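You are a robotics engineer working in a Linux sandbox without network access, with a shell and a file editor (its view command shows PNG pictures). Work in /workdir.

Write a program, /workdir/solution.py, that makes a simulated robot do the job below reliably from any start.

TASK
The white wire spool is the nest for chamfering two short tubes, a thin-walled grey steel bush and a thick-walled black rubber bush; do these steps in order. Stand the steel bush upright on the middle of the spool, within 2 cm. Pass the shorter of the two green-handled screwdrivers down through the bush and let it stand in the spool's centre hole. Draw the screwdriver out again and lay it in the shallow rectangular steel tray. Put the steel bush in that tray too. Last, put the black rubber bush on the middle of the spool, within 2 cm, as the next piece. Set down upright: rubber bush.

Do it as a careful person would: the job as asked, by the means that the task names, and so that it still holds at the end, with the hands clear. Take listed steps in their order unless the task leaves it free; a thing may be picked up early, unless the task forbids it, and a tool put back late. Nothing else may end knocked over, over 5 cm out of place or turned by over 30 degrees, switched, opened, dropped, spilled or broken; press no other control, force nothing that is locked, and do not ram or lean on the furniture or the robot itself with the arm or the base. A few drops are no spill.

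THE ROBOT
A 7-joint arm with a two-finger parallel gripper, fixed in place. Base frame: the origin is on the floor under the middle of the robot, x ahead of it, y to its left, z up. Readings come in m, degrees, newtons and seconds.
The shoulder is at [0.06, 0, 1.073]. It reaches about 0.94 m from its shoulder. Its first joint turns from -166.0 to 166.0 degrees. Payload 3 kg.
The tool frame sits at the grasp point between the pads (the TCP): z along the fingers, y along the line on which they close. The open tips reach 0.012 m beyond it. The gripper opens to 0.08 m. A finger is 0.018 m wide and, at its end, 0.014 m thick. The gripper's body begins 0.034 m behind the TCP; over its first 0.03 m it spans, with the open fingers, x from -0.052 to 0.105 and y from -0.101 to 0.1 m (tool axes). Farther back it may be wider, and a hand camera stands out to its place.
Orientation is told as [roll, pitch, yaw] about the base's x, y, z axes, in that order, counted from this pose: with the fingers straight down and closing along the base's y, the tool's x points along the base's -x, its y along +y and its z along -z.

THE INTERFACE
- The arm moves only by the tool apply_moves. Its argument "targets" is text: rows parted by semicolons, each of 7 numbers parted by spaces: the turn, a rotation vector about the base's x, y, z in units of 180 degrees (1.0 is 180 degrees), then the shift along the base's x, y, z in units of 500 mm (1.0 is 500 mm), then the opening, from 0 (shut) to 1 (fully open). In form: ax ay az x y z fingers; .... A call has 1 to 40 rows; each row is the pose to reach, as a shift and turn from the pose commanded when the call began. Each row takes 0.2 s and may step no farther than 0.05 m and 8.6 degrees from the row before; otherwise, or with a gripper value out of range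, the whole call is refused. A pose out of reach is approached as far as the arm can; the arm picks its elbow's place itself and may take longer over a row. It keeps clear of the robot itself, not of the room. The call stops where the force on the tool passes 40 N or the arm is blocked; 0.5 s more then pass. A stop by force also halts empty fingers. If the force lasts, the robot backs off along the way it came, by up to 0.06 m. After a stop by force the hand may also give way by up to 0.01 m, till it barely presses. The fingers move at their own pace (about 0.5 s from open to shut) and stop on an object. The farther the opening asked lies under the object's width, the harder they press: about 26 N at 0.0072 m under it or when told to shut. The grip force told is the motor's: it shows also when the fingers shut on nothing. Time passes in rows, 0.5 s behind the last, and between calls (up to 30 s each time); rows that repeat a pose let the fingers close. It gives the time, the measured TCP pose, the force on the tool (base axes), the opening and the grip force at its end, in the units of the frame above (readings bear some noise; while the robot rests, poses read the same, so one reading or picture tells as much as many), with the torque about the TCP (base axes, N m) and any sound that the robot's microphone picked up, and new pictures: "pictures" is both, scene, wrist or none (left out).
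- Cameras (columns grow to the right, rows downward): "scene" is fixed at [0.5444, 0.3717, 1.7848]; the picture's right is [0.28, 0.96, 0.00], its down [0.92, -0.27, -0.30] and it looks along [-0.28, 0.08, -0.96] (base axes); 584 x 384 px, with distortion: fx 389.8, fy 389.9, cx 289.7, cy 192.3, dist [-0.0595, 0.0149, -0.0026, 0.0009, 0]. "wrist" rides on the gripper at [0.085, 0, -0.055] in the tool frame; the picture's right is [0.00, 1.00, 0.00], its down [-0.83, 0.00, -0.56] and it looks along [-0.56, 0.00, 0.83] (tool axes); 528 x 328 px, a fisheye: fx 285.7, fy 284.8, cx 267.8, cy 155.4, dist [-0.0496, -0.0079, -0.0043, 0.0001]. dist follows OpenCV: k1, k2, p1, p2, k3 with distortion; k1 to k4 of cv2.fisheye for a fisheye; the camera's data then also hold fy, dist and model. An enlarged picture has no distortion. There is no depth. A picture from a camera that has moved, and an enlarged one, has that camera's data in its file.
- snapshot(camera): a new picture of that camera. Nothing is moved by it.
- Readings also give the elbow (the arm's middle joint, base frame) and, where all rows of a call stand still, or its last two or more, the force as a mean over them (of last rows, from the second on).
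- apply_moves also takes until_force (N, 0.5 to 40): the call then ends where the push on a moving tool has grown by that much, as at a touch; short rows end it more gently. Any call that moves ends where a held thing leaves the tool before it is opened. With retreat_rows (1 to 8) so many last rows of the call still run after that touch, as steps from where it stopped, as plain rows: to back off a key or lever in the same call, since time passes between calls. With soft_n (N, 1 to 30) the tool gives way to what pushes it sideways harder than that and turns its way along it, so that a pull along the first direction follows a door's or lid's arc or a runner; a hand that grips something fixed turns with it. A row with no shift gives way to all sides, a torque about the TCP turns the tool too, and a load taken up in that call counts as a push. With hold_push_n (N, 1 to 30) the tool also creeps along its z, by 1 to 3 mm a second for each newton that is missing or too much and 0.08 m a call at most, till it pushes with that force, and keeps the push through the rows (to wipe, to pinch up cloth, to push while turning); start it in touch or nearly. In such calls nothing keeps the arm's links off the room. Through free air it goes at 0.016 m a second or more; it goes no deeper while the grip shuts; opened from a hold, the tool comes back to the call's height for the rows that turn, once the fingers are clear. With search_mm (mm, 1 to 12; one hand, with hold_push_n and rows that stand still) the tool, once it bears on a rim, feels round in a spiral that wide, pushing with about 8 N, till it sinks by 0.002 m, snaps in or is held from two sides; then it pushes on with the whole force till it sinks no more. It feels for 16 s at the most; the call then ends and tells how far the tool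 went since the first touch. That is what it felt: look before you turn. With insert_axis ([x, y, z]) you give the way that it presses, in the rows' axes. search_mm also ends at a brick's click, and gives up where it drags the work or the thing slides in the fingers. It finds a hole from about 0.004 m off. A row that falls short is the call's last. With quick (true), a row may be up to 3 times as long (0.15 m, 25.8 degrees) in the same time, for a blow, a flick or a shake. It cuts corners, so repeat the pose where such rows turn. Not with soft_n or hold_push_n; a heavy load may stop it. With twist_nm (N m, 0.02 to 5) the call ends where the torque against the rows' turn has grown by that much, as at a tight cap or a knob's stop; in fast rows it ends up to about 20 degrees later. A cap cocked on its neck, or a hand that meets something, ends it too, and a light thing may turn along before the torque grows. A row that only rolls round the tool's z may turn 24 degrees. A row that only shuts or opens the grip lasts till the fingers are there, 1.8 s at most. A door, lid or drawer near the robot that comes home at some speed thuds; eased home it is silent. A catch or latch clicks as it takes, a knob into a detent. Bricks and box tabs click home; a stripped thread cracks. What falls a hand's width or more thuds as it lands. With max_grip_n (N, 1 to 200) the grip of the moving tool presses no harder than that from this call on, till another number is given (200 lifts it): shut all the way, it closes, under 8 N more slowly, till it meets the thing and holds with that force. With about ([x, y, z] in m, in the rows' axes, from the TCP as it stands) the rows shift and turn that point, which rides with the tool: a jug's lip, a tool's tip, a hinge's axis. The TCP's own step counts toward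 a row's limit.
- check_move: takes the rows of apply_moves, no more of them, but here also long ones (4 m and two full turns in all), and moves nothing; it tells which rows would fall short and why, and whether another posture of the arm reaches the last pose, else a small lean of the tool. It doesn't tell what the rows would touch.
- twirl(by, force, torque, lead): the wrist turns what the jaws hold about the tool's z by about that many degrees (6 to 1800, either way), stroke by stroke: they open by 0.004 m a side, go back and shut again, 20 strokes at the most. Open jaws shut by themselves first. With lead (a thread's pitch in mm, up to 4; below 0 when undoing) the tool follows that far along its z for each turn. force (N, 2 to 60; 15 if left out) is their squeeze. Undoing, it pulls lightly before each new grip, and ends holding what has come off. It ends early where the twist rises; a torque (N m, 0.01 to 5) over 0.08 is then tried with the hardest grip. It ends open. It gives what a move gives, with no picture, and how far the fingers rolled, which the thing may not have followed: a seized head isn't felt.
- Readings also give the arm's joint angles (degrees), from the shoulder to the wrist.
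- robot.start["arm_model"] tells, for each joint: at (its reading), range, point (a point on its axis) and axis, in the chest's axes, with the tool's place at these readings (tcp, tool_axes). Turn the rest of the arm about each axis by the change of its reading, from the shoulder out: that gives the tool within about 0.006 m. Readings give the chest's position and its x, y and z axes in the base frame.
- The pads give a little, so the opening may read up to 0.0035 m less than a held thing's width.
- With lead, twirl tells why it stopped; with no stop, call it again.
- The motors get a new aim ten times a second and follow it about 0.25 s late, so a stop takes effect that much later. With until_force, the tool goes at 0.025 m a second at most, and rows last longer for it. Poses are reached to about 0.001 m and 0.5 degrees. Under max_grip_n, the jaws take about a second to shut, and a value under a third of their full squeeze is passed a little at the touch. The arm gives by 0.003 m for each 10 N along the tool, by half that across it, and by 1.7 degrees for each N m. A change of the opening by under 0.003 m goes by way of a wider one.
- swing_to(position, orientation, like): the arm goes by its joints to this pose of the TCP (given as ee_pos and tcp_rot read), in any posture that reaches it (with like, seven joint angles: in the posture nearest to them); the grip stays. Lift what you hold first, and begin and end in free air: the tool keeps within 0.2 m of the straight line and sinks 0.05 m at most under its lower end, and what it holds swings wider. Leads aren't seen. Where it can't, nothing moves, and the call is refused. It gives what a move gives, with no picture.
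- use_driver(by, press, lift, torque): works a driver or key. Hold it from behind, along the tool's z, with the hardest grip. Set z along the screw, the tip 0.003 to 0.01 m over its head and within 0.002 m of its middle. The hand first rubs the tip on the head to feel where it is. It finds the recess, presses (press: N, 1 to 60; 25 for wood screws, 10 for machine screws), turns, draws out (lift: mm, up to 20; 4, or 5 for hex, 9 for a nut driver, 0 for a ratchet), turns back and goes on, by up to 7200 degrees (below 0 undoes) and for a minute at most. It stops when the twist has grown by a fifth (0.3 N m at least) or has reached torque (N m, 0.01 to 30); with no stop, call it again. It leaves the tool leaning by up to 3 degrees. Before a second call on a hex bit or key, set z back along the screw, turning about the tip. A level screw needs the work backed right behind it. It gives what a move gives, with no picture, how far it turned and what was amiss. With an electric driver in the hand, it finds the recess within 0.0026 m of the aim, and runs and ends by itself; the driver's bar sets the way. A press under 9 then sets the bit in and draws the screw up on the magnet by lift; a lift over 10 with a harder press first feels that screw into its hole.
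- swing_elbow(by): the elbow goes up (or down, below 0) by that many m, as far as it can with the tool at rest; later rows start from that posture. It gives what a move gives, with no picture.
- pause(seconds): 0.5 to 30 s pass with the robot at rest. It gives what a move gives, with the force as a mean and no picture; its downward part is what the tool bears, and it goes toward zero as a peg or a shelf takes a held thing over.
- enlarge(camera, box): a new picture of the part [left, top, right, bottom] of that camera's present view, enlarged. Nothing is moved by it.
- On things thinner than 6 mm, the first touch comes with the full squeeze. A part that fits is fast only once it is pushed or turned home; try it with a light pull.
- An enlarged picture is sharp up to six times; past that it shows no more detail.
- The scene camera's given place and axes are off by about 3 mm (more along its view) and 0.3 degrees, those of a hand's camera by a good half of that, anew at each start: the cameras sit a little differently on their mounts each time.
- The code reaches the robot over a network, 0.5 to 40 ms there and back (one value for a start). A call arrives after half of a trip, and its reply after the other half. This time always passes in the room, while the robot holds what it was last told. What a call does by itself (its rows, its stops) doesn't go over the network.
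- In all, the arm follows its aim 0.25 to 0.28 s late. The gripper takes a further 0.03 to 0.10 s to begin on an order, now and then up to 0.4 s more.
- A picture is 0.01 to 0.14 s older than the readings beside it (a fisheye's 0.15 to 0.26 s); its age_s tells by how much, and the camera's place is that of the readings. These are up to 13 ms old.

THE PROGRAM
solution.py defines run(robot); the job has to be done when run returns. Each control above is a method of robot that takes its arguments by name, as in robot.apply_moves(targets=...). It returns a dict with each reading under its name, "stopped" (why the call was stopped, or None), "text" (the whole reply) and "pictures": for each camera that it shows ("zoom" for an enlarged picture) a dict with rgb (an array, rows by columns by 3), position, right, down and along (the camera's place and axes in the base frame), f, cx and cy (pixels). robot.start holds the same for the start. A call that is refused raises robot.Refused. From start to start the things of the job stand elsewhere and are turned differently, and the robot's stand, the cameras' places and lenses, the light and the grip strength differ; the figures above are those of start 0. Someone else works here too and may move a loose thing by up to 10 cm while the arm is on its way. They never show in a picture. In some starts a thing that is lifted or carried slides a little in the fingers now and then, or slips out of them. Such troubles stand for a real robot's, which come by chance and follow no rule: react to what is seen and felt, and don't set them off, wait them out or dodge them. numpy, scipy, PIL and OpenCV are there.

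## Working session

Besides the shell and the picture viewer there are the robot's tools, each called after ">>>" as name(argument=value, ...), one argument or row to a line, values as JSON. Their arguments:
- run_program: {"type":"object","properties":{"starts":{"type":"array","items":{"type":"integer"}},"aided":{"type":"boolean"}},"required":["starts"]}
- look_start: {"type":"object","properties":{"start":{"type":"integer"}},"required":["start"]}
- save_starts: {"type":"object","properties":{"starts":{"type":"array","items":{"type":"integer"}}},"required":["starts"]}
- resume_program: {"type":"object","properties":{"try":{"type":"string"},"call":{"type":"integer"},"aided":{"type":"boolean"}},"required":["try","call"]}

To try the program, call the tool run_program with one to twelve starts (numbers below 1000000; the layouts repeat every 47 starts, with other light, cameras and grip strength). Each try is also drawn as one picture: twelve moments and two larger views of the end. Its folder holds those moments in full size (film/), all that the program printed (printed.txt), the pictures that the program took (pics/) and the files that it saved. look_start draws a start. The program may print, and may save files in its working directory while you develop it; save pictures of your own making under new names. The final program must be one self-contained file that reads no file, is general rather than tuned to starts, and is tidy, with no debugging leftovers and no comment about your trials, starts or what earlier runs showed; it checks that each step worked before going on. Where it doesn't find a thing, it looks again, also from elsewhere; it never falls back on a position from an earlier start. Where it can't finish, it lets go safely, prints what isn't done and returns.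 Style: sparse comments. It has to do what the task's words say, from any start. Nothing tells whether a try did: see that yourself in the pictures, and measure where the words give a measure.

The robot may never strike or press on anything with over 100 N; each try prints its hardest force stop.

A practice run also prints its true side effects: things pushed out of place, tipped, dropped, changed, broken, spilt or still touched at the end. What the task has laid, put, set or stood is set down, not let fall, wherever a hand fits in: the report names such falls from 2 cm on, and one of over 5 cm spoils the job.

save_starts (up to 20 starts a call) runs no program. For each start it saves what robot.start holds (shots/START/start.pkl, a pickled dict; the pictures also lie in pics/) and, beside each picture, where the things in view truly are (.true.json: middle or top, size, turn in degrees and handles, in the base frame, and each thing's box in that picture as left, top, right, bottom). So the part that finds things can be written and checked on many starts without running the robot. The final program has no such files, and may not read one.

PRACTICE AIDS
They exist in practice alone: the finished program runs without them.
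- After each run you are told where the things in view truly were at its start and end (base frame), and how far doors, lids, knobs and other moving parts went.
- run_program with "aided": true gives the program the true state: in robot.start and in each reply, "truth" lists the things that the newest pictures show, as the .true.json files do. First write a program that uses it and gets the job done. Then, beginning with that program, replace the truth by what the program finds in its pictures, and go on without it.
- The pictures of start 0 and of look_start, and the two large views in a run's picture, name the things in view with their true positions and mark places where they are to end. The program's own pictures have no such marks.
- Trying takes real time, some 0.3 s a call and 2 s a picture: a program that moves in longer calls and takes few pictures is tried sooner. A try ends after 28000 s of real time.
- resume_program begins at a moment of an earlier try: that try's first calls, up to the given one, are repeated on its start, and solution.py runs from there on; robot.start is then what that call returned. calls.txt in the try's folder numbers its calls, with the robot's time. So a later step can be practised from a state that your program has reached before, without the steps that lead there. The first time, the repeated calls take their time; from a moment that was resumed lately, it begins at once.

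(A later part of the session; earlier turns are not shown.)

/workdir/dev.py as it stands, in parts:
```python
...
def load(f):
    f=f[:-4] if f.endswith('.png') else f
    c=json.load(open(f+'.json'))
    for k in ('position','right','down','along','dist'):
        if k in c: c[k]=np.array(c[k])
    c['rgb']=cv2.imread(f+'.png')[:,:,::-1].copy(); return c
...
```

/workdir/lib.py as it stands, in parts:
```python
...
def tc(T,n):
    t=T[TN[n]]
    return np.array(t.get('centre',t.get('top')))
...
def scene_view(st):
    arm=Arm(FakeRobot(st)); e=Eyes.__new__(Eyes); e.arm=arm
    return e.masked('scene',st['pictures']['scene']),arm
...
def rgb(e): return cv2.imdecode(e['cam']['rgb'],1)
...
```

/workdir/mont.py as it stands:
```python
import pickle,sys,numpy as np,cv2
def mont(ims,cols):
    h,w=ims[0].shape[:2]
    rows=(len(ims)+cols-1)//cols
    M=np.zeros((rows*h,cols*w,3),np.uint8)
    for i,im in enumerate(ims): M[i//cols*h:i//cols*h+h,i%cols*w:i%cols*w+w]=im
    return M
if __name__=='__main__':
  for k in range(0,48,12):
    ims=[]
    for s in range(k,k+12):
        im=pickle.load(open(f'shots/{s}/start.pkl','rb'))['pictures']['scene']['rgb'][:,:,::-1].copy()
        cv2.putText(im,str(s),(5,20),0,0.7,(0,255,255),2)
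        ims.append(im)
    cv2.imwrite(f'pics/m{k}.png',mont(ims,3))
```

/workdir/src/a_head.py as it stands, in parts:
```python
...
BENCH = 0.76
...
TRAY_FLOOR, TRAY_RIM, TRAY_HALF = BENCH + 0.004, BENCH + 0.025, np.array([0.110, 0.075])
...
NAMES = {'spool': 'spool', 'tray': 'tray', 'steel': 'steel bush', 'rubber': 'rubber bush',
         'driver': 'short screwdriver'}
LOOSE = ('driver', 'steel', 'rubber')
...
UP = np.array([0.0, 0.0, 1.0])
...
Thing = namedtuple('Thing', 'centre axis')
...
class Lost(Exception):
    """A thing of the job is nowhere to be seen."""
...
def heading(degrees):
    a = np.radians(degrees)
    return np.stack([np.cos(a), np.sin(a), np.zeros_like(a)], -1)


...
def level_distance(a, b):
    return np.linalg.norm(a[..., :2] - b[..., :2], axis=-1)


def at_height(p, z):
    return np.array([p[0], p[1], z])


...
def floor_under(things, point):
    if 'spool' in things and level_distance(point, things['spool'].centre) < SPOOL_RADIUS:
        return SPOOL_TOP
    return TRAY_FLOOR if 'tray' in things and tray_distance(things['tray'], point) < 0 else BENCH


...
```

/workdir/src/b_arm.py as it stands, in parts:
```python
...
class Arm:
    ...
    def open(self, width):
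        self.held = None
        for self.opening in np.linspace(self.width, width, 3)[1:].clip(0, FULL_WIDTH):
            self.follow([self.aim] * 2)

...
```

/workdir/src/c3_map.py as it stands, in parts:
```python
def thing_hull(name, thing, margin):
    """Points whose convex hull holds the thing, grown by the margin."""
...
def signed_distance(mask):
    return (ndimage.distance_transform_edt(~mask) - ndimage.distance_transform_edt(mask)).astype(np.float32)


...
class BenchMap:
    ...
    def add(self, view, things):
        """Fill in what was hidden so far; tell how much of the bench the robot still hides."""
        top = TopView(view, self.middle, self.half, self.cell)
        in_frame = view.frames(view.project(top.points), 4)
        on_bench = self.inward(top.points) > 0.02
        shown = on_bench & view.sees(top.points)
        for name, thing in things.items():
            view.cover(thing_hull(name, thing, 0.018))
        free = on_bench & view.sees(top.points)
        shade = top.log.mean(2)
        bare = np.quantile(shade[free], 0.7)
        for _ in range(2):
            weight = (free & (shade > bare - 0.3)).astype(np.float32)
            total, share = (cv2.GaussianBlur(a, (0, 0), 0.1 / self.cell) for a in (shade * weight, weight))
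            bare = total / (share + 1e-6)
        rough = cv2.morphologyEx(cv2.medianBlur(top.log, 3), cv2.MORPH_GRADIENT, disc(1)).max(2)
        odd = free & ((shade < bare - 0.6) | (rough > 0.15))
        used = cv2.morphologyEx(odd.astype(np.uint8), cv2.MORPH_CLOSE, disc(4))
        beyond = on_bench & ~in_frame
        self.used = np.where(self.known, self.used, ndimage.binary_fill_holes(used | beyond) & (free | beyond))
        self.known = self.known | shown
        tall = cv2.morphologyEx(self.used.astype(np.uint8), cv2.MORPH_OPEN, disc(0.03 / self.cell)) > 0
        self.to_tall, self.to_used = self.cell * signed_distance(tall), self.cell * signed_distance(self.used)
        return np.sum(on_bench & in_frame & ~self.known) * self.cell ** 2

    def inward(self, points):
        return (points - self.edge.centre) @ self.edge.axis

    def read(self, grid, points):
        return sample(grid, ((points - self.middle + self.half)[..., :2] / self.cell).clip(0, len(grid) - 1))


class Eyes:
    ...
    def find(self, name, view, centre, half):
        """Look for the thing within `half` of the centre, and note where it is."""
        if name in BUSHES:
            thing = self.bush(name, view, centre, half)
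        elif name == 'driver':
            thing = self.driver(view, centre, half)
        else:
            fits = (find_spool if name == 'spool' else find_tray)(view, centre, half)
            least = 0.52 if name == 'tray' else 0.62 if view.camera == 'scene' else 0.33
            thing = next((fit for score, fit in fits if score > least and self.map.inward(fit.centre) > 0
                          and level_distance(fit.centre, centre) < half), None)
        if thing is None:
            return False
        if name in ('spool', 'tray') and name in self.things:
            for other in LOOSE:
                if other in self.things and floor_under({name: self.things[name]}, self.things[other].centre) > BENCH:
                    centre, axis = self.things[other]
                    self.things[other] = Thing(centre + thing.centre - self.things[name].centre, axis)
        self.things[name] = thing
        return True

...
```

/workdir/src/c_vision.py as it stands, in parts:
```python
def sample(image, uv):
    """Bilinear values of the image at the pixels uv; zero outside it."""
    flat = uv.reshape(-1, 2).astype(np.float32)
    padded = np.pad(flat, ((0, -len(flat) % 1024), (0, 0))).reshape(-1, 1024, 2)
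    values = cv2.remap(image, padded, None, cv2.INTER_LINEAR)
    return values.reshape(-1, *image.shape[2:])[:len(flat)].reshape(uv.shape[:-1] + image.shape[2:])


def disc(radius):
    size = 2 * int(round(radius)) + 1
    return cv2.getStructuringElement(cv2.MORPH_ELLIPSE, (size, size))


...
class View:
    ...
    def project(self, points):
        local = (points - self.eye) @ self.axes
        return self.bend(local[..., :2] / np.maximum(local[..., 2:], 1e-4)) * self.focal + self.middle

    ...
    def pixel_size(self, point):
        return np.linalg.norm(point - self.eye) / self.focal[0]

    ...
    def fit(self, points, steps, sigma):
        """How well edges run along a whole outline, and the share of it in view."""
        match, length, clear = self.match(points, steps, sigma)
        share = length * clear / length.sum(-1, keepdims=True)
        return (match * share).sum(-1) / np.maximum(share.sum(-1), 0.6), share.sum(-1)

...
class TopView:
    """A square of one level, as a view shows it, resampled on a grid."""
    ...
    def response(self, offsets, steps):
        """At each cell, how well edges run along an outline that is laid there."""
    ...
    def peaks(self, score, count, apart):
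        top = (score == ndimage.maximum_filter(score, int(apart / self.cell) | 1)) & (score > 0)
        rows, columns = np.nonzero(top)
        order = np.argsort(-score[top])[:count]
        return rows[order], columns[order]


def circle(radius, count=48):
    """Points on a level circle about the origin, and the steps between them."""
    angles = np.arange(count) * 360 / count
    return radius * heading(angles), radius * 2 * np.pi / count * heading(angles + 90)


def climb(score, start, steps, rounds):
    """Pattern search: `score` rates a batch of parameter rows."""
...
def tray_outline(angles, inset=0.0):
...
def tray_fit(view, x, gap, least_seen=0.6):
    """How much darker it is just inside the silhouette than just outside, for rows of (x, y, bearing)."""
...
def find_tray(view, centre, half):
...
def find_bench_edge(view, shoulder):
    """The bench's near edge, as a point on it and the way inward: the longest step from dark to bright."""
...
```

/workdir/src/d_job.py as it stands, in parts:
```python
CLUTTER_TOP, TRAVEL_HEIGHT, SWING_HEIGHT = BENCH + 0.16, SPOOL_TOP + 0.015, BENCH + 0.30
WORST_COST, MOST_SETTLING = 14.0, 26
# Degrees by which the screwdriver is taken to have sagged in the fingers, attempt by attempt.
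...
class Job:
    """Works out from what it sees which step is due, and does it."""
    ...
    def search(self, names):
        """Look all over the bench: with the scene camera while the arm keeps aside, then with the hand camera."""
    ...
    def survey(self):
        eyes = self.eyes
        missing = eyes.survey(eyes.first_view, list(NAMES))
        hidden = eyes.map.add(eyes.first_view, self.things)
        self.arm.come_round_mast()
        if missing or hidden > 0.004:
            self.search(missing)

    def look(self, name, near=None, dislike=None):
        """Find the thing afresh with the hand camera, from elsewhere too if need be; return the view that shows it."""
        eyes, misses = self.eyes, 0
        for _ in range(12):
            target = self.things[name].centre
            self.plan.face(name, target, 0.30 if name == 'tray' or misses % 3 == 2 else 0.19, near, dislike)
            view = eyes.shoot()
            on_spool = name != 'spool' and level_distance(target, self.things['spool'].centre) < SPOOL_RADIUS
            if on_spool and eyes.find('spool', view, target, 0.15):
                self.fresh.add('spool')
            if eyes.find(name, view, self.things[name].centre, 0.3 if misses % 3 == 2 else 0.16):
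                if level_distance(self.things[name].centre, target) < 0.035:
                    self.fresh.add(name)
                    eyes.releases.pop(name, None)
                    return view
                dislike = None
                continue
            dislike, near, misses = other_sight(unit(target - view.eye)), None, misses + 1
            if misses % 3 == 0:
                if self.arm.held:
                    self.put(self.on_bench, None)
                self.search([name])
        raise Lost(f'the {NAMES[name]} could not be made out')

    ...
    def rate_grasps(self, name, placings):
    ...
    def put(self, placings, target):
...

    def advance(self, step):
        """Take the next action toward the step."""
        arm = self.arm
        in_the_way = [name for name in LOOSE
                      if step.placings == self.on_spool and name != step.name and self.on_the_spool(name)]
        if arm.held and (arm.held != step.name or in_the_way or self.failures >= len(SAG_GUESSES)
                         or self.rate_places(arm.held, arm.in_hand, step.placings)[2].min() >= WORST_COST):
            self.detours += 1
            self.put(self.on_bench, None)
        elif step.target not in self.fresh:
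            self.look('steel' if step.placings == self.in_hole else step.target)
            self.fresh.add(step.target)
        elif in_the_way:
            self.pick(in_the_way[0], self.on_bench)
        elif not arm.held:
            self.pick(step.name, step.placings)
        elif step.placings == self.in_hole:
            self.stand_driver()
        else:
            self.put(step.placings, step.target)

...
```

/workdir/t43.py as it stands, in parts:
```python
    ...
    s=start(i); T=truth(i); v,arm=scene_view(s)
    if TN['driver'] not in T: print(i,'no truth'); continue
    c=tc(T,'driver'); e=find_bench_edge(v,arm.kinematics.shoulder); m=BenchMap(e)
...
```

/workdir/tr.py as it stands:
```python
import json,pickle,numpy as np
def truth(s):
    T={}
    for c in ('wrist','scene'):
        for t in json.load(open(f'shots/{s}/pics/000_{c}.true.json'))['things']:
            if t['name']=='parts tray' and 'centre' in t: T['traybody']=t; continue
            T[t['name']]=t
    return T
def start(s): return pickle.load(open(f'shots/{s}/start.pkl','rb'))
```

```bash
cd /workdir && cat src/t_log.py build.sh lg.sh; sed -n 392,398p src/d_job.py; ls runs/033_start355/pics | head -20; cat runs/033_start355/pics/169*.json; sed -n 150,185p runs/033_start355/calls.txt
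```

```text
# ---- development logging (not part of the final program) ----
import pickle, time, traceback
LOG=[]; OUT=open('log.txt','w')
TN={'winding wire spool':'spool','parts tray':'tray','steel bush':'steel','hard rubber bush':'rubber','short screwdriver':'driver'}
STATE={'truth':[], 't':0}
def say(*a):
    print('%6.1f'%STATE['t'],*a,file=OUT); OUT.flush()
def true_of(n):
    t=[t for t in STATE['truth'] if TN.get(t['name'])==n]
    return t[-1] if t else None
def err(n,th):
    t=true_of(n)
    if t is None or th is None: return None
    c=np.array(t.get('centre',t.get('top')),float); m=th.centre+(.0385*th.axis if n=='driver' else 0)
    d=(m-c)*1e3
    return (d[:2] if n in('spool','tray') else d).round(1),'tilt',t.get('tilt'),t.get('foot_top_z')
def wrap(obj,name,after=None,before=None):
    f=getattr(obj,name) if not isinstance(obj,dict) else obj[name]
    def g(*a,**k):
        if before: before(*a,**k)
        r=f(*a,**k)
        if after: after(r,*a,**k)
        return r
    g.__name__=name
    if isinstance(obj,dict): obj[name]=g
    else: setattr(obj,name,g)
_run=run
def nm(x): return getattr(x,'__name__',x)
def run(robot):
    np.set_printoptions(precision=3,suppress=True,linewidth=200)
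    if 'scene' not in (robot.start.get('pictures') or {}): robot.start['pictures']=robot.snapshot(camera='scene')['pictures']
    T0=time.time(); STATE['truth']=robot.start.get('truth',[]); J={}
    def moved(r,**k):
        STATE['t']=r['t']
        if r['stopped']: say('   STOP',r['stopped'][:50],r['ee_pos'],r['force'],r['gripper_width'])
    wrap(robot,'apply_moves',moved); wrap(robot,'swing_to',lambda r,**k:say('   SWING',r['stopped']))
    wrap(robot,'check_move',lambda r,**k:'short' in r['text'] and say('   CHECK',r['text'][:230].replace('\n',' ')))
    def shot(r,camera,box=None):
        if r.get('truth') is not None and not box: STATE['truth']=r['truth']
        j=J['job']; a=j.arm; c=dict(list(r['pictures'].values())[0]); c['rgb']=cv2.imencode('.png',c['rgb'])[1]
        LOG.append(dict(mount=j.eyes.mount_error.copy(),camera=camera,zoom=bool(box),cam=c,truth=STATE['truth'],p=a.pose.p,R=a.pose.R,joints=a.joints,width=a.width,held=a.held,in_hand=tuple(a.in_hand) if a.held else None,things={k:tuple(v) for k,v in j.things.items()}))
    wrap(robot,'snapshot',shot); wrap(robot,'enlarge',shot)
    wrap(Job,'__init__',lambda r,s,rb:J.update(job=s))
    wrap(Eyes,'find',lambda r,s,n,v,c,h:say('  find',n,'#%d'%(len(LOG)-1),r,s.things[n].centre if r else '',s.things[n].axis.round(2) if r and n!='spool' else '',*(err(n,s.things[n]) or ['-']) if r else ''))
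    wrap(Eyes,'survey',lambda r,s,v,n:say('  survey',n,'missing',r,[(k,err(k,s.things[k])[0]) for k in n if k in s.things and true_of(k)]))
    wrap(Eyes,'still_there',lambda r,s,n,v:say('  still',n,r))
    def gripped(r,s,v):
        a=s.arm; e=err(a.held,to_room(a.pose,a.in_hand))
        say('  inhand',a.held,'#%d'%(len(LOG)-1),'w %.4f'%a.width,a.in_hand.centre*1e3,'ang %.1f'%np.degrees(np.arctan2(a.in_hand.axis[2],a.in_hand.axis[0])),'toolerr',(a.pose.R.T@e[0],*e[1:]) if e else None)
    wrap(Eyes,'check_grip',gripped)
    G=globals()
    wrap(G,'best_bush',lambda r,v,p,f:(LOG and LOG[-1].setdefault('spots',[]).append((p,f)),say('    bush #%d'%(len(LOG)-1),'%.2f'%r[0],r[1],'up' if upright(r[2]) else 'lying',r[2].centre)))
    wrap(G,'top_shows',lambda r,*a:say('    topshows %.2f'%r))
    wrap(G,'collar_place',lambda r,*a:say('    collar',r and round(r*1e3,1)))
    wrap(Eyes,'learn_mount',lambda r,s,x:say('  mount',r,s.mount_error*1e3,[p[:2] for p,_,_ in x]))
    wrap(Eyes,'note_wire',lambda r,s,n,v:len(s.strands) and say('  wire #%d'%(len(LOG)-1),len(s.strands)))
    wrap(Planner,'best_drag',lambda r,s,n,g:say('  best_drag',r,'hindrance %.1f'%s.hindrance(g,n).min()))
    wrap(Arm,'swing',lambda r,s,*a:say('  swing',r,s.pose.p,np.degrees(s.joints).round()))
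    wrap(Arm,'drag',lambda r,s,b:say('  DRAG',b,s.pose.p))
    wrap(G,'lying_driver',lambda r,*a:say('    lying %.2f'%r[0],r[1].centre))
    wrap(G,'standing_driver',lambda r,*a:r[0]>.2 and say('    standing %.2f'%r[0],r[1].centre,r[1].axis))
    wrap(G,'leaning_driver',lambda r,*a:say('    leaning %.2f'%r[0],r[1].centre,r[1].axis))
    for f in ('find_spool','find_tray'): wrap(G,f,lambda r,*a,f=f:say('    '+f,['%.2f'%x[0] for x in r[:3]]))
    for m in ('pick','put','stand_driver','look','search','recover','let_go','leave'):
        wrap(Job,m,before=lambda s,*a,m=m,**k:say(m,*[nm(x) for x in a if not isinstance(x,np.ndarray)],'(%.0fs)'%(time.time()-T0)))
    wrap(Job,'choose_grasps',lambda r,s,n,p:say('  grasp cost %.2f'%r[2].min()))
    wrap(Arm,'lower',lambda r,s,z,*a:say('  lower',r,'%.1f mm above end'%((s.pose.p[2]-z)*1e3)))
    wrap(Arm,'grip',lambda r,s,*a:say('  grip %.4f'%s.width,s.in_hand.centre*1e3,s.in_hand.axis))
    _work=Job.work
    def work(s):
        try: _work(s)
        except Exception: say(traceback.format_exc()); raise
    Job.work=work
    if 'inject' in G: inject(robot,J)
    try: _run(robot)
    except Exception: say(traceback.format_exc()); raise
    finally:
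        say('end (%.0fs)'%(time.time()-T0)); pickle.dump(LOG,open('log.pkl','wb'))
#!/bin/bash
cd /workdir
cat src/a_head.py src/b_arm.py src/c_vision.py src/c2_driver.py src/c3_map.py src/d_job.py "$@" > solution.py && python -c "import ast;ast.parse(open('solution.py').read())" && wc -l solution.py
#!/bin/bash
grep -h -v -E "topshows 0.[3-9]|find_spool|find_tray|grasp cost|  bush #|   lying|still |handle_ends|^ *[0-9.]+ look " runs/$1/log.txt | sed -E 's/array\(//g; s/ +/ /g; s/\[0. 0. 1.\]//; s/stopped in row/row/; s/the force on the tool changed b?y?/force/' | cut -c1-170
                apart = level_distance(centres[:, None], others).min()
                if rim > 0.014 and apart > 0.035:
                    poses.append(pose)
                    bias.append(max(0, 1 - rim / 0.035) + 2 * max(0, 1 - apart / 0.065))
        return poses, np.array(bias)

    def on_bench(self, name, in_hand):
000_scene.json
000_scene.png
000_wrist.json
000_wrist.png
001_zoom.json
001_zoom.png
002_zoom.json
002_zoom.png
006_scene.json
006_scene.png
011_scene.json
011_scene.png
016_wrist.json
016_wrist.png
020_wrist.json
020_wrist.png
024_wrist.json
024_wrist.png
027_wrist.json
027_wrist.png
{"position": [0.4533, 0.6914, 0.9568], "right": [1.0, -0.0035, -0.0001], "down": [-0.0031, -0.9236, 0.3835], "along": [-0.0014, -0.3835, -0.9236], "f": 285.7, "cx": 267.8, "cy": 155.4, "fy": 284.8, "dist": [-0.0496, -0.0079, -0.0043, 0.0001], "model": "fisheye", "age_s": 0.212}150 227.4 s snapshot
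151 228.6 s apply_moves
152 229.6 s apply_moves
153 232.1 s apply_moves
154 233.2 s apply_moves
155 234.7 s apply_moves
156 236.5 s apply_moves
157 236.7 s check_move
158 242.0 s apply_moves
159 244.1 s apply_moves
160 244.2 s snapshot
161 245.4 s apply_moves
162 246.5 s apply_moves
163 247.5 s apply_moves
164 248.4 s apply_moves
165 250.1 s apply_moves
166 252.6 s apply_moves
167 253.5 s apply_moves
168 254.6 s apply_moves
169 255.8 s apply_moves
170 257.7 s apply_moves
171 257.8 s check_move
172 260.1 s apply_moves
173 260.1 s snapshot
174 260.2 s enlarge
175 262.1 s check_move
176 264.4 s apply_moves
177 264.5 s snapshot
178 264.5 s enlarge
179 267.0 s check_move
180 269.6 s apply_moves
181 269.6 s snapshot
182 270.8 s apply_moves
183 273.3 s apply_moves
184 274.4 s apply_moves
185 276.0 s apply_moves
```

View /workdir/runs/033_start355/film.png

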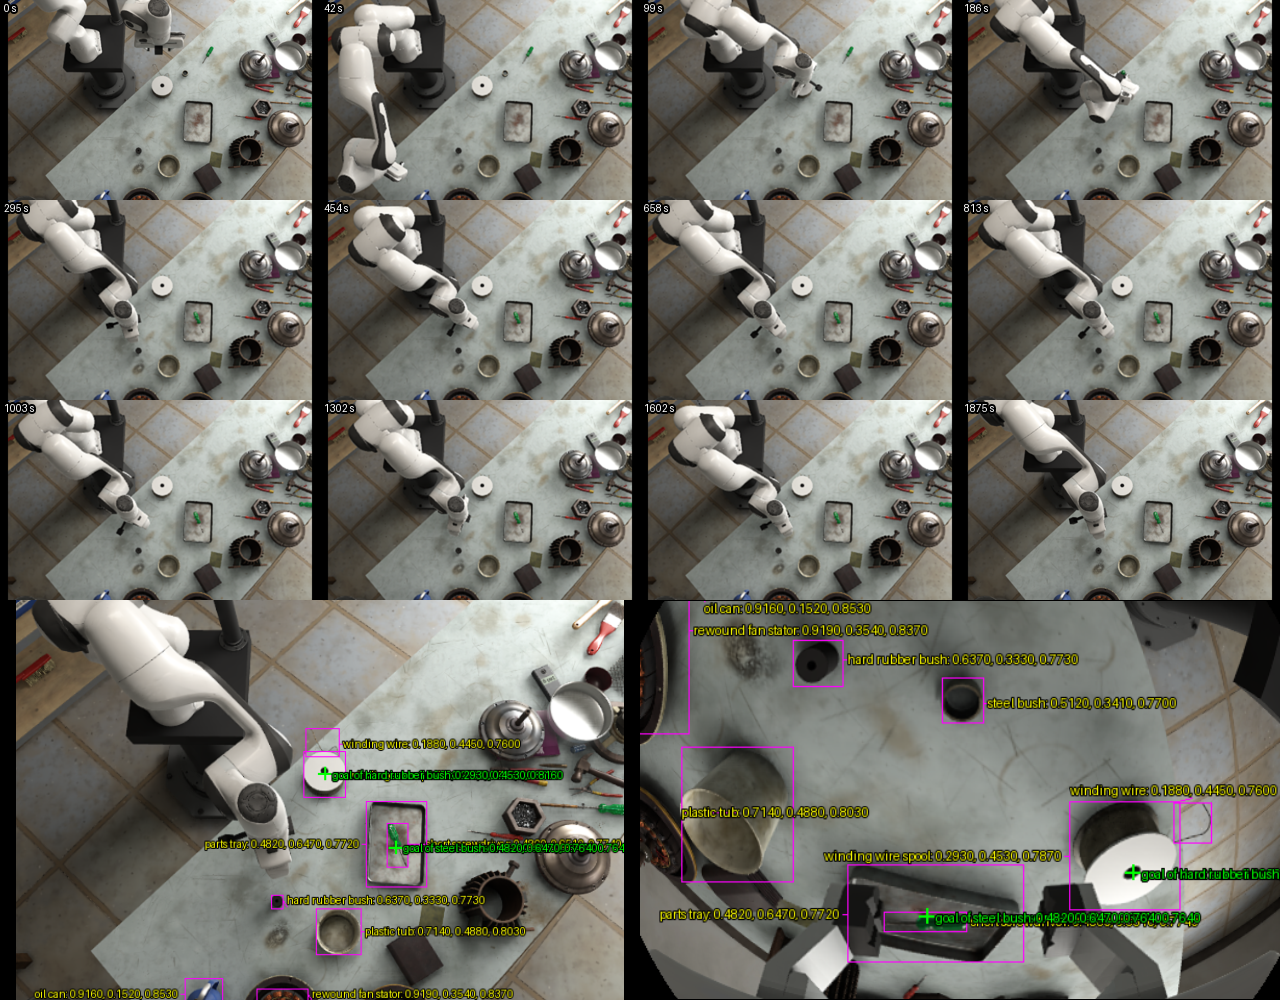

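>>> save_starts(
  starts=[355],
)

```text
shots/355: start.pkl, pics/000_scene.true.json, pics/000_wrist.true.json
```

```bash
cd /workdir && cat lib.py | head -60; ls runs/033_start355/pics | grep json | tr '\n' ' ' | cut -c1-1500
```

```text
import glob,pickle,json,time,sys
from tr import *
from mont import mont
exec(''.join(open(f'/workdir/src/{f}.py').read() for f in ('a_head','b_arm','c_vision','c2_driver','c3_map','d_job')))
np.set_printoptions(precision=3,suppress=True,linewidth=200)
TN={'spool':'winding wire spool','tray':'parts tray','steel':'steel bush','rubber':'hard rubber bush','driver':'short screwdriver'}
def tc(T,n):
    t=T[TN[n]]
    return np.array(t.get('centre',t.get('top')))
class FakeRobot:
    def __init__(s,st): s.start=st
ST0=start(0)
def scene_view(st):
    arm=Arm(FakeRobot(st)); e=Eyes.__new__(Eyes); e.arm=arm
    return e.masked('scene',st['pictures']['scene']),arm
def logs(run):
    return pickle.load(open(glob.glob(f'/workdir/runs/{run}*/log.pkl')[0],'rb'))
def true_of(e,n):
    t=[t for t in e['truth'] if t['name']==TN[n]]
    return t[-1] if t else None
def rgb(e): return cv2.imdecode(e['cam']['rgb'],1)
def entry_view(e):
    arm=Arm(FakeRobot(ST0)); arm.pose=Pose(e['p'],e['R']); arm.joints=e['joints']; arm.width=e['width']; arm.held=e['held']; arm.in_hand=Thing(*e['in_hand']) if e['held'] else None
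    ey=Eyes.__new__(Eyes); ey.arm=arm; ey.mount_error=e.get("mount",np.zeros(3))
    return ey.masked(e['camera'],dict(e['cam'],rgb=rgb(e)))
def tile(e,label,size=(396,300)):
    im=rgb(e)[:,:,::-1]; k=min(size[0]/im.shape[1],size[1]/im.shape[0]); im=cv2.resize(im,None,fx=k,fy=k,interpolation=cv2.INTER_AREA)
    o=np.zeros((size[1],size[0],3),np.uint8); o[:im.shape[0],:im.shape[1]]=im[:size[1],:size[0]]
    cv2.putText(o,label,(5,16),0,.5,(0,255,255),1); return o
000_scene.json 000_wrist.json 001_zoom.json 002_zoom.json 006_scene.json 011_scene.json 016_wrist.json 020_wrist.json 024_wrist.json 027_wrist.json 031_wrist.json 034_wrist.json 038_wrist.json 041_wrist.json 045_wrist.json 048_wrist.json 053_wrist.json 058_wrist.json 062_wrist.json 063_zoom.json 066_wrist.json 077_wrist.json 092_wrist.json 093_zoom.json 099_wrist.json 1004_wrist.json 1005_zoom.json 1008_wrist.json 1009_zoom.json 1012_wrist.json 1024_wrist.json 102_wrist.json 1037_wrist.json 1038_zoom.json 1041_wrist.json 1042_zoom.json 1045_wrist.json 1056_wrist.json 1070_wrist.json 1071_zoom.json 1074_wrist.json 1075_zoom.json 1078_wrist.json 1087_wrist.json 1099_wrist.json 1100_zoom.json 1103_wrist.json 1104_zoom.json 1107_wrist.json 1116_wrist.json 1127_wrist.json 1128_zoom.json 1131_wrist.json 1132_zoom.json 1135_wrist.json 1146_wrist.json 114_wrist.json 1159_wrist.json 1160_zoom.json 1163_wrist.json 1164_zoom.json 1167_wrist.json 1178_wrist.json 1190_wrist.json 1191_zoom.json 1194_wrist.json 1195_zoom.json 1198_wrist.json 1206_wrist.json 1217_wrist.json 1218_zoom.json 1221_wrist.json 1222_zoom.json 1225_wrist.json 122_wrist.json 1233_wrist.json 1247_wrist.json 1248_zoom.json 1251_wrist.json 1252_zoom.json 1255_wrist.json 1267_wrist.json 1277_wrist.json 1278_zoom.json 1281_wrist.json 1282_zoom.json 1285_wrist.json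 1296_wrist.json 129_wrist.json 1310_wrist.json 1311_zoom.json 1314_wrist.json 1315_zoom.json 1318_wrist.json 1327_wrist.json 1339_wrist.json 133_wrist.json 1340
```

```bash
cd /workdir && cat > t50.py <<'EOF'
from lib import *
from PIL import Image
st=pickle.load(open('shots/355/start.pkl','rb'))
def pic(run,n):
    f=glob.glob(f'runs/{run}/pics/{n:03d}_*.json')[0]
    d=json.load(open(f)); d['rgb']=np.array(Image.open(f[:-4]+'png').convert('RGB')); return d
class R(FakeRobot):
    def enlarge(s,camera,box): return {'pictures':{'zoom':pic('033_start355',s.k.pop(0))}}
r=R(st); r.k=[1,2]
j=Job(r); e=j.eyes
print(e.survey(e.first_view,list(NAMES)), e.things)
print(e.map.add(e.first_view,e.things), e.map.edge)
m=e.map
im=np.dstack([m.used*255,(m.to_tall<0)*255,m.known*100]).astype(np.uint8)
for p in ([.482,.647,0],):
    c=((np.array(p)-m.middle+m.half)[:2]/m.cell).astype(int); cv2.circle(im,tuple(map(int,c)),3,(255,255,255),-1)
cv2.imwrite('pics/a.png',cv2.resize(im,None,fx=2,fy=2,interpolation=0))
print(find_tray(e.first_view,m.middle,m.half))
EOF
python t50.py
```

```text
['tray'] {'spool': Thing(centre=array([0.285, 0.452, 0.815]), axis=array([0., 0., 1.])), 'driver': Thing(centre=array([0.045, 0.735, 0.77 ]), axis=array([ 0.866, -0.5  ,  0.   ])), 'rubber': Thing(centre=array([0.631, 0.334, 0.773]), axis=array([0., 0., 1.])), 'steel': Thing(centre=array([0.195, 0.583, 0.77 ]), axis=array([0., 0., 1.]))}
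0.0001 Thing(centre=array([0.334, 0.274, 0.76 ]), axis=array([0.707, 0.707, 0.   ]))
[(np.float64(0.3696725109302996), Thing(centre=array([0.492, 0.643, 0.785]), axis=array([-0.998,  0.066,  0.   ]))), (np.float64(0.35135509425293376), Thing(centre=array([0.455, 0.645, 0.785]), axis=array([-0.997,  0.073,  0.   ]))), (np.float64(0.35048739581140925), Thing(centre=array([0.454, 0.645, 0.785]), axis=array([-0.998,  0.07 ,  0.   ]))), (np.float64(0.34474387392222317), Thing(centre=array([0.501, 0.642, 0.785]), axis=array([-0.998,  0.07 ,  0.   ]))), (np.float64(0.21437230192558984), Thing(centre=array([0.066, 1.188, 0.785]), axis=array([-0.311,  0.95 ,  0.   ]))), (np.float64(0.17261450491554314), Thing(centre=array([0.464, 0.605, 0.785]), axis=array([-0.978,  0.21 ,  0.   ])))]
```

View /workdir/runs/033_start355/pics/000_scene.png

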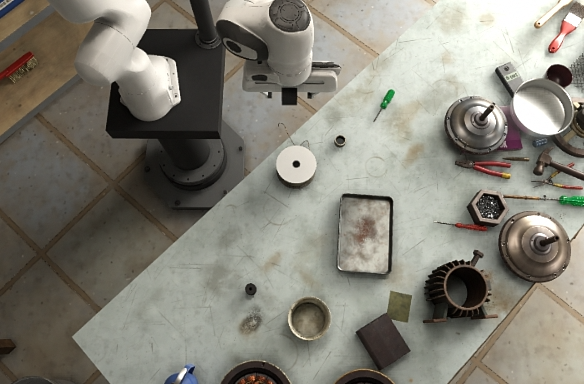

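```bash
cd /workdir && cat >> t50.py <<'EOF'
T={t['name']:t for t in json.load(open('shots/355/pics/000_scene.true.json'))} if isinstance(json.load(open('shots/355/pics/000_scene.true.json')),list) else None
print(T['parts tray'] if T else json.load(open('shots/355/pics/000_scene.true.json')).keys())
j.things['tray']=Thing(np.array([.482,.647,TRAY_RIM]),heading(176))
j.things['driver']=Thing(np.array([.45,.64,.774]),heading(15))
j.things['steel']=Thing(np.array([.293,.453,.825]),UP)
print('tall at tray',m.read(m.to_tall,j.things['tray'].centre[None]))
print('best cost',j.rate_grasps('steel',j.in_tray)[3])
m.to_tall=np.full_like(m.to_tall,1)
print('best cost, no clutter',j.rate_grasps('steel',j.in_tray)[3])
v=e.first_view
for gap in (.009,.005,.0033):
    print(gap,[ '%.2f'%tray_fit(v,np.array([[x,.644,176]]),gap)[0] for x in np.arange(.45,.505,.005)])
EOF
python t50.py | tail -7; ls shots | wc -l; cat tr.py
```

```text
dict_keys(['time_s', 'things'])
tall at tray [-0.076]
best cost 14.049754121359813
best cost, no clutter 0.9797541213598134
0.009 ['0.01', '0.00', '0.00', '0.01', '0.01', '0.03', '-0.06', '0.01', '0.05', '0.11', '0.18']
0.005 ['0.11', '0.18', '0.20', '0.24', '0.24', '0.24', '0.10', '0.12', '0.15', '0.20', '0.19']
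0.0033 ['0.18', '0.24', '0.26', '0.27', '0.30', '0.29', '0.16', '0.11', '0.18', '0.19', '0.17']
76
import json,pickle,numpy as np
def truth(s):
    T={}
    for c in ('wrist','scene'):
        for t in json.load(open(f'shots/{s}/pics/000_{c}.true.json'))['things']:
            if t['name']=='parts tray' and 'centre' in t: T['traybody']=t; continue
            T[t['name']]=t
    return T
def start(s): return pickle.load(open(f'shots/{s}/start.pkl','rb'))
```

```bash
cd /workdir && cat > t51.py <<'EOF'
from lib import *
st=start(355); v,arm=scene_view(st); T=truth(355); print(T['parts tray'],T.get('traybody'))
im=v.rgb.astype(np.uint8)[:,:,::-1]
k=8; x0,y0=320,180
big=cv2.resize(im[y0:y0+110,x0:x0+90],None,fx=k,fy=k,interpolation=cv2.INTER_CUBIC)
b2=big.copy()
x=np.array([.475,.644,176])
for inset,z,c in((0.001,TRAY_RIM,(0,0,255)),(0.006,BENCH+.002,(0,255,0))):
    for uv in v.project(tray_outline(x[2],inset)[0]+at_height(x,z)):
        cv2.circle(b2,tuple(int(a) for a in (uv-[x0,y0]+.5)*k),1,c,-1)
cv2.imwrite('pics/a.png',np.hstack([big,b2]))
print(v.pixel_size(at_height(x,TRAY_RIM)))
EOF
python t51.py
```

```text
{'name': 'parts tray', 'top': [0.482, 0.647, 0.764], 'size': [0.214, 0.144], 'yaw': -4.0} None
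0.0028029528169372484
```

View /workdir/pics/a.png

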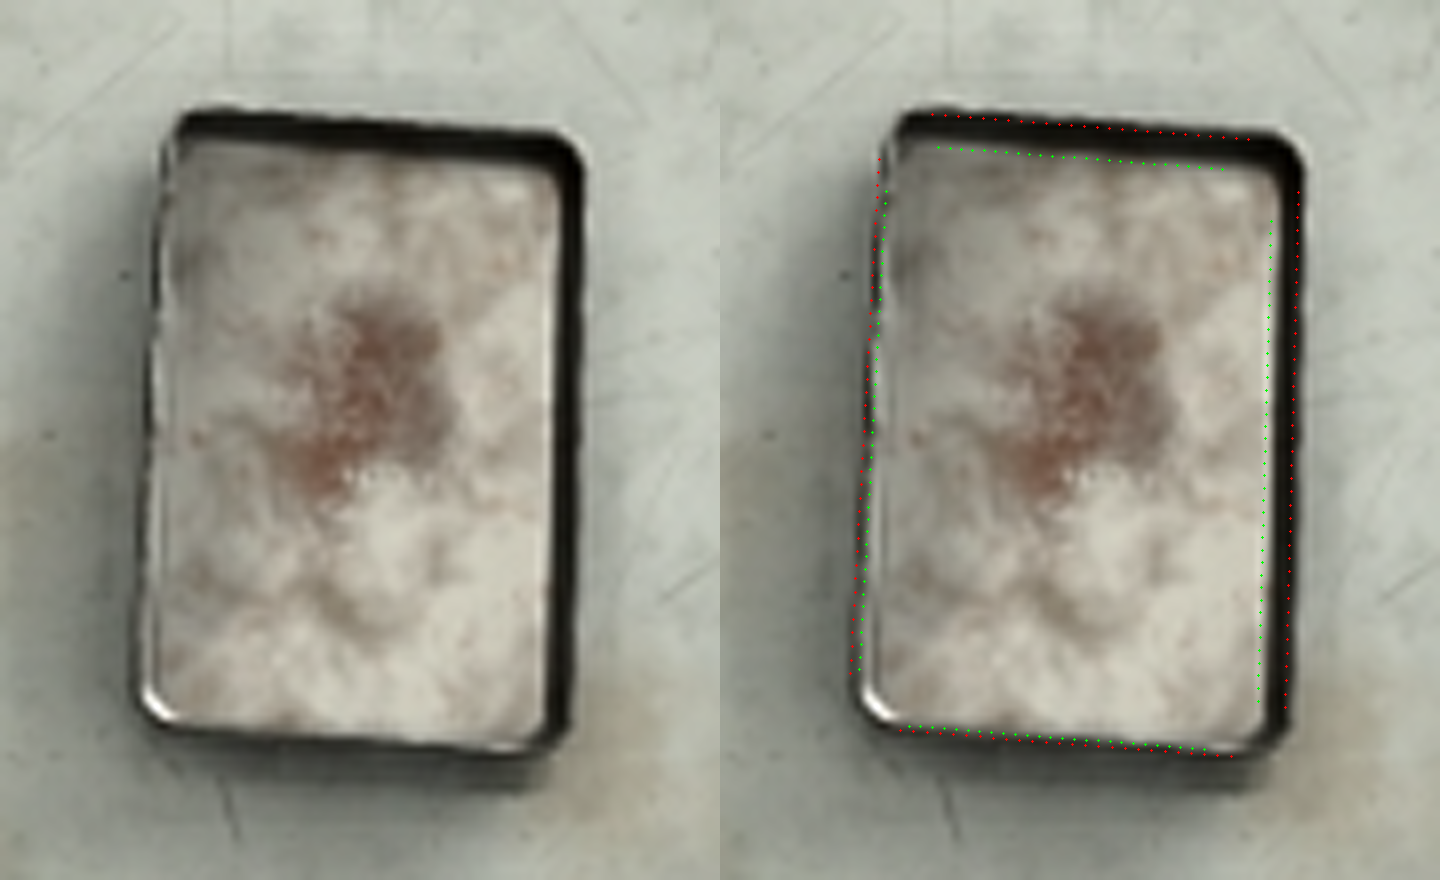

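```bash
cd /workdir && cat > t52.py <<'EOF'
from lib import *
from PIL import Image
import re,os
def pic(f):
    d=json.load(open(f)); d['rgb']=np.array(Image.open(f[:-4]+'png').convert('RGB')); return d
files={}
for f in glob.glob('runs/*_start*/pics/000_scene.json'):
    n=int(re.search(r'start(\d+)',f).group(1))
    if 'resum' not in f: files.setdefault(n,f)
for f in glob.glob('shots/*/pics/000_scene.json'): files[int(f.split('/')[1])]=f
def edge(view,x,sig=1.0):
    p,s=tray_outline(x[:,2],0.001)
    return view.fit(p+np.c_[x[:,:2],[TRAY_RIM]*len(x)][:,None],s,sig)[0]
out=[]
part=int(sys.argv[1])
for n in sorted(files)[part::2]:
    st=start(n%47); st['pictures']={'scene':pic(files[n])}
    v,arm=scene_view(st); T=truth(n%47)
    ed=find_bench_edge(v,arm.kinematics.shoulder); mid=ed.centre+.3*ed.axis
    if 'parts tray' not in T: print(n,'no truth'); continue
    tr=tc(T,'tray')
    old=find_tray(v,mid,.9)
    top = TopView(v, at_height(mid, TRAY_RIM - 0.005), .9 + 0.15, 0.005)
    angles = np.arange(0.0, 180, 4)
    responses = np.array([top.response(*outline) for outline in zip(*tray_outline(angles, 0.002))])
    rows, columns = top.peaks(responses.max(0), 6, 0.02)
    new=[]
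    for point, angle in zip(top.points[rows, columns], angles[responses.argmax(0)[rows, columns]]):
        x=climb(lambda b:edge(v,b),[*point[:2],angle],[.003,.003,1.5],2)
        new.append((edge(v,x[None])[0],tray_fit(v,x[None],.0033)[0],level_distance(x,tr)))
    good=max([a for a in new if a[2]<.02],default=(0,0,0)); bad=max([a for a in new if a[2]>.02],default=(0,0,0)); far=max([a for a in new if a[2]>.1],default=(0,0,0))
    print(n,n%47,'old %.2f %.3f'%(old[0][0],level_distance(old[0][1].centre,tr)),'| good %.2f %.2f %.3f'%good,'| bad %.2f %.2f %.3f'%bad,'| far %.2f %.2f %.3f'%far,flush=True)
EOF
(python t52.py 0 > t52a.txt & python t52.py 1 > t52b.txt; wait); cat t52a.txt t52b.txt | wc -l; cat t52a.txt t52b.txt | sort -k4 -n | head -14; echo; cat t52a.txt t52b.txt | sort -k8 -n | head -14; echo; cat t52a.txt t52b.txt | sort -k13 -n -r | head -8;  echo; cat t52a.txt t52b.txt | sort -k18 -n -r | head -5
```

```text
159
355 26 old 0.37 0.012 | good 0.79 0.16 0.010 | bad 0.42 -0.37 0.705 | far 0.42 -0.37 0.705
294 12 old 0.54 0.002 | good 0.66 -0.23 0.009 | bad 0.48 -0.11 0.607 | far 0.48 -0.11 0.607
363 34 old 0.58 0.013 | good 0.67 -0.14 0.013 | bad 0.40 -0.12 0.596 | far 0.40 -0.12 0.596
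38 38 old 0.59 0.004 | good 0.72 -0.20 0.014 | bad 0.59 -0.21 0.515 | far 0.59 -0.21 0.515
290 8 old 0.61 0.003 | good 0.74 -0.20 0.012 | bad 0.52 0.13 0.485 | far 0.52 0.13 0.485
52 5 old 0.63 0.002 | good 0.51 -0.07 0.007 | bad 0.56 -0.09 1.144 | far 0.56 -0.09 1.144
13 13 old 0.64 0.006 | good 0.00 0.00 0.000 | bad 0.65 -0.33 0.020 | far 0.41 0.40 0.632
5 5 old 0.64 0.007 | good 0.56 0.18 0.013 | bad 0.60 0.22 0.683 | far 0.60 0.22 0.683
6 6 old 0.64 0.006 | good 0.77 0.44 0.006 | bad 0.56 -0.37 0.684 | far 0.56 -0.37 0.684
285 3 old 0.65 0.012 | good 0.66 0.30 0.017 | bad 0.51 0.21 0.540 | far 0.51 0.21 0.540
300 18 old 0.65 0.003 | good 0.65 -0.28 0.010 | bad 0.33 0.23 0.481 | far 0.33 0.23 0.481
0 0 old 0.66 0.004 | good 0.66 -0.32 0.012 | bad 0.58 0.21 0.648 | far 0.58 0.21 0.648
37 37 old 0.67 0.012 | good 0.67 0.29 0.017 | bad 0.66 -0.33 0.022 | far 0.38 0.14 0.539
51 4 old 0.67 0.018 | good 0.67 0.52 0.007 | bad 0.46 -0.43 0.664 | far 0.46 -0.43 0.664

13 13 old 0.64 0.006 | good 0.00 0.00 0.000 | bad 0.65 -0.33 0.020 | far 0.41 0.40 0.632
32 32 old 0.82 0.012 | good 0.00 0.00 0.000 | bad 0.58 -0.31 0.023 | far 0.43 0.23 0.495
2 2 old 1.03 0.005 | good 0.48 -0.36 0.011 | bad 0.42 -0.35 0.724 | far 0.42 -0.35 0.724
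303 21 old 0.85 0.006 | good 0.48 -0.06 0.006 | bad 0.42 0.12 0.578 | far 0.42 0.12 0.578
20 20 old 0.85 0.004 | good 0.50 -0.35 0.015 | bad 0.48 0.27 0.462 | far 0.48 0.27 0.462
314 32 old 0.94 0.010 | good 0.50 -0.37 0.013 | bad 0.57 -0.32 0.020 | far 0.45 -0.44 0.728
44 44 old 0.90 0.766 | good 0.50 0.46 0.016 | bad 0.67 -0.27 0.024 | far 0.66 0.70 0.766
22 22 old 0.89 0.010 | good 0.51 -0.35 0.008 | bad 0.57 0.10 0.636 | far 0.57 0.10 0.636
335 6 old 0.83 0.006 | good 0.51 -0.23 0.018 | bad 0.31 -0.31 0.330 | far 0.31 -0.31 0.330
52 5 old 0.63 0.002 | good 0.51 -0.07 0.007 | bad 0.56 -0.09 1.144 | far 0.56 -0.09 1.144
12 12 old 0.79 0.003 | good 0.52 -0.31 0.014 | bad 0.56 -0.05 0.693 | far 0.56 -0.05 0.693
14 14 old 0.95 0.006 | good 0.53 0.06 0.002 | bad 0.62 0.30 0.696 | far 0.62 0.30 0.696
21 21 old 0.85 0.003 | good 0.53 -0.32 0.008 | bad 0.47 0.12 0.701 | far 0.47 0.12 0.701
211 23 old 0.82 0.007 | good 0.54 -0.34 0.016 | bad 0.68 -0.03 0.636 | far 0.68 -0.03 0.636

343 14 old 0.97 0.010 | good 0.59 0.06 0.008 | bad 0.71 0.34 0.702 | far 0.71 0.34 0.702
211 23 old 0.82 0.007 | good 0.54 -0.34 0.016 | bad 0.68 -0.03 0.636 | far 0.68 -0.03 0.636
44 44 old 0.90 0.766 | good 0.50 0.46 0.016 | bad 0.67 -0.27 0.024 | far 0.66 0.70 0.766
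37 37 old 0.67 0.012 | good 0.67 0.29 0.017 | bad 0.66 -0.33 0.022 | far 0.38 0.14 0.539
36 36 old 0.97 0.012 | good 0.71 0.76 0.012 | bad 0.66 -0.19 0.020 | far 0.45 -0.45 0.652
13 13 old 0.64 0.006 | good 0.00 0.00 0.000 | bad 0.65 -0.33 0.020 | far 0.41 0.40 0.632
55 8 old 0.77 0.003 | good 0.65 0.43 0.007 | bad 0.63 0.11 0.541 | far 0.63 0.11 0.541
62 15 old 1.02 0.008 | good 0.71 0.33 0.014 | bad 0.62 -0.08 0.863 | far 0.62 -0.08 0.863

343 14 old 0.97 0.010 | good 0.59 0.06 0.008 | bad 0.71 0.34 0.702 | far 0.71 0.34 0.702
211 23 old 0.82 0.007 | good 0.54 -0.34 0.016 | bad 0.68 -0.03 0.636 | far 0.68 -0.03 0.636
44 44 old 0.90 0.766 | good 0.50 0.46 0.016 | bad 0.67 -0.27 0.024 | far 0.66 0.70 0.766
55 8 old 0.77 0.003 | good 0.65 0.43 0.007 | bad 0.63 0.11 0.541 | far 0.63 0.11 0.541
62 15 old 1.02 0.008 | good 0.71 0.33 0.014 | bad 0.62 -0.08 0.863 | far 0.62 -0.08 0.863
```

```bash
cd /workdir && for f in runs/02[2-9]_*/log.txt; do echo "$(grep -c 'put on_bench' $f)"; done | sort -n | uniq -c
python - <<'EOF'
import re
p='src/c3_map.py'; s=open(p).read()
s=s.replace("""        self.used = np.where(self.known, self.used, ndimage.binary_fill_holes(used | beyond) & (free | beyond))
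        self.known = self.known | shown
        tall = cv2.morphologyEx(self.used.astype(np.uint8), cv2.MORPH_OPEN, disc(0.03 / self.cell)) > 0
        self.to_tall, self.to_used = self.cell * signed_distance(tall), self.cell * signed_distance(self.used)
        return np.sum(on_bench & in_frame & ~self.known) * self.cell ** 2

    def inward(self, points):
        return (points - self.edge.centre) @ self.edge.axis

    def read(self, grid, points):
        return sample(grid, ((points - self.middle + self.half)[..., :2] / self.cell).clip(0, len(grid) - 1))
""","""        self.mark(np.where(self.known, self.used, ndimage.binary_fill_holes(used | beyond) & (free | beyond)))
        self.known = self.known | shown
        return np.sum(on_bench & in_frame & ~self.known) * self.cell ** 2

    def mark(self, used):
        tall = cv2.morphologyEx(used.astype(np.uint8), cv2.MORPH_OPEN, disc(0.03 / self.cell)) > 0
        self.used = used
        self.to_tall, self.to_used = self.cell * signed_distance(tall), self.cell * signed_distance(used)

    def vacate(self, hull):
        \"\"\"Strike out what was taken for clutter where a thing of the job has turned out to be.\"\"\"
        if np.any(self.known):
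            outline = cv2.convexHull(self.cells(hull).round().astype(np.int32))
            self.mark(cv2.fillConvexPoly(self.used.astype(np.uint8), outline, 0) > 0)

    def inward(self, points):
        return (points - self.edge.centre) @ self.edge.axis

    def cells(self, points):
        return (points - self.middle + self.half)[..., :2] / self.cell

    def read(self, grid, points):
        return sample(grid, self.cells(points).clip(0, len(grid) - 1))
""")
s=s.replace("""        if name in ('spool', 'tray') and name in self.things:
            for other in LOOSE:
                if other in self.things and floor_under({name: self.things[name]}, self.things[other].centre) > BENCH:
                    centre, axis = self.things[other]
                    self.things[other] = Thing(centre + thing.centre - self.things[name].centre, axis)
        self.things[name] = thing
""","""        if name not in LOOSE:
            self.map.vacate(thing_hull(name, thing, 0.018))
            before = self.things.get(name, thing)
            for other, (centre, axis) in self.things.items():
                if other in LOOSE and floor_under({name: before}, centre) > BENCH:
                    self.things[other] = Thing(centre + thing.centre - before.centre, axis)
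        self.things[name] = thing
""")
open(p,'w').write(s)
p='src/d_job.py'; s=open(p).read()
s=s.replace("""    def look(self, name, near=None, dislike=None):
""","""    def survey_anew(self):
        self.eyes.map.known = False
        self.search([])
        for name in NAMES:
            self.look(name)

    def look(self, name, near=None, dislike=None):
""")
s=s.replace("""            self.detours += 1
            self.put(self.on_bench, None)
        elif step.target""","""            self.detour()
        elif step.target""")
s=s.replace("""    def advance(self, step):
""","""    def detour(self):
        \"\"\"Set the held thing on the bench, to take it anew; where that keeps leading nowhere, doubt what was seen.\"\"\"
        self.detours += 1
        self.put(self.on_bench, None)
        if self.detours >= MOST_DETOURS:
            raise Lost('no grasp was found that suits the next step')
        if self.detours % 5 == 0:
            self.survey_anew()

    def advance(self, step):
""")
s=s.replace("WORST_COST, MOST_SETTLING = 14.0, 26","WORST_COST, MOST_SETTLING, MOST_DETOURS = 14.0, 26, 18")
open(p,'w').write(s)
EOF
diff -r old/src_030 src; sed -i 's/^print(.tall at tray.*/m.vacate(thing_hull("tray",j.things["tray"],.018)); &/' t50.py; python t50.py | tail -6
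```

```text
     18 0
     13 1
      4 2
      1 3
diff -r old/src_030/c3_map.py src/c3_map.py
55c55
<         self.used = np.where(self.known, self.used, ndimage.binary_fill_holes(used | beyond) & (free | beyond))
---
>         self.mark(np.where(self.known, self.used, ndimage.binary_fill_holes(used | beyond) & (free | beyond)))
57,58d56
<         tall = cv2.morphologyEx(self.used.astype(np.uint8), cv2.MORPH_OPEN, disc(0.03 / self.cell)) > 0
<         self.to_tall, self.to_used = self.cell * signed_distance(tall), self.cell * signed_distance(self.used)
60a59,69
>     def mark(self, used):
>         tall = cv2.morphologyEx(used.astype(np.uint8), cv2.MORPH_OPEN, disc(0.03 / self.cell)) > 0
>         self.used = used
>         self.to_tall, self.to_used = self.cell * signed_distance(tall), self.cell * signed_distance(used)
> 
>     def vacate(self, hull):
>         """Strike out what was taken for clutter where a thing of the job has turned out to be."""
>         if np.any(self.known):
>             outline = cv2.convexHull(self.cells(hull).round().astype(np.int32))
>             self.mark(cv2.fillConvexPoly(self.used.astype(np.uint8), outline, 0) > 0)
> 
63a73,75
>     def cells(self, points):
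>         return (points - self.middle + self.half)[..., :2] / self.cell
> 
65c77
<         return sample(grid, ((points - self.middle + self.half)[..., :2] / self.cell).clip(0, len(grid) - 1))
---
>         return sample(grid, self.cells(points).clip(0, len(grid) - 1))
224,228c236,241
<         if name in ('spool', 'tray') and name in self.things:
<             for other in LOOSE:
<                 if other in self.things and floor_under({name: self.things[name]}, self.things[other].centre) > BENCH:
<                     centre, axis = self.things[other]
<                     self.things[other] = Thing(centre + thing.centre - self.things[name].centre, axis)
---
>         if name not in LOOSE:
>             self.map.vacate(thing_hull(name, thing, 0.018))
>             before = self.things.get(name, thing)
>             for other, (centre, axis) in self.things.items():
>                 if other in LOOSE and floor_under({name: before}, centre) > BENCH:
>                     self.things[other] = Thing(centre + thing.centre - before.centre, axis)
diff -r old/src_030/d_job.py src/d_job.py
4c4
< WORST_COST, MOST_SETTLING = 14.0, 26
---
> WORST_COST, MOST_SETTLING, MOST_DETOURS = 14.0, 26, 18
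322a323,328
>     def survey_anew(self):
>         self.eyes.map.known = False
>         self.search([])
>         for name in NAMES:
>             self.look(name)
> 
605a612,620
>     def detour(self):
>         """Set the held thing on the bench, to take it anew; where that keeps leading nowhere, doubt what was seen."""
>         self.detours += 1
>         self.put(self.on_bench, None)
>         if self.detours >= MOST_DETOURS:
>             raise Lost('no grasp was found that suits the next step')
>         if self.detours % 5 == 0:
>             self.survey_anew()
> 
613,614c628
<             self.detours += 1
<             self.put(self.on_bench, None)
---
>             self.detour()
tall at tray [0.167]
best cost 0.9797541213598134
best cost, no clutter 0.9797541213598134
0.009 ['0.01', '0.00', '0.00', '0.01', '0.01', '0.03', '-0.06', '0.01', '0.05', '0.11', '0.18']
0.005 ['0.11', '0.18', '0.20', '0.24', '0.24', '0.24', '0.10', '0.12', '0.15', '0.20', '0.19']
0.0033 ['0.18', '0.24', '0.26', '0.27', '0.30', '0.29', '0.16', '0.11', '0.18', '0.19', '0.17']
```

```bash
cd /workdir && printf '\nBenchMap.vacate=lambda s,h:None\n' > src/t_novac.py && ./build.sh src/t_novac.py src/t_log.py
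```

```text
1981 solution.py
```

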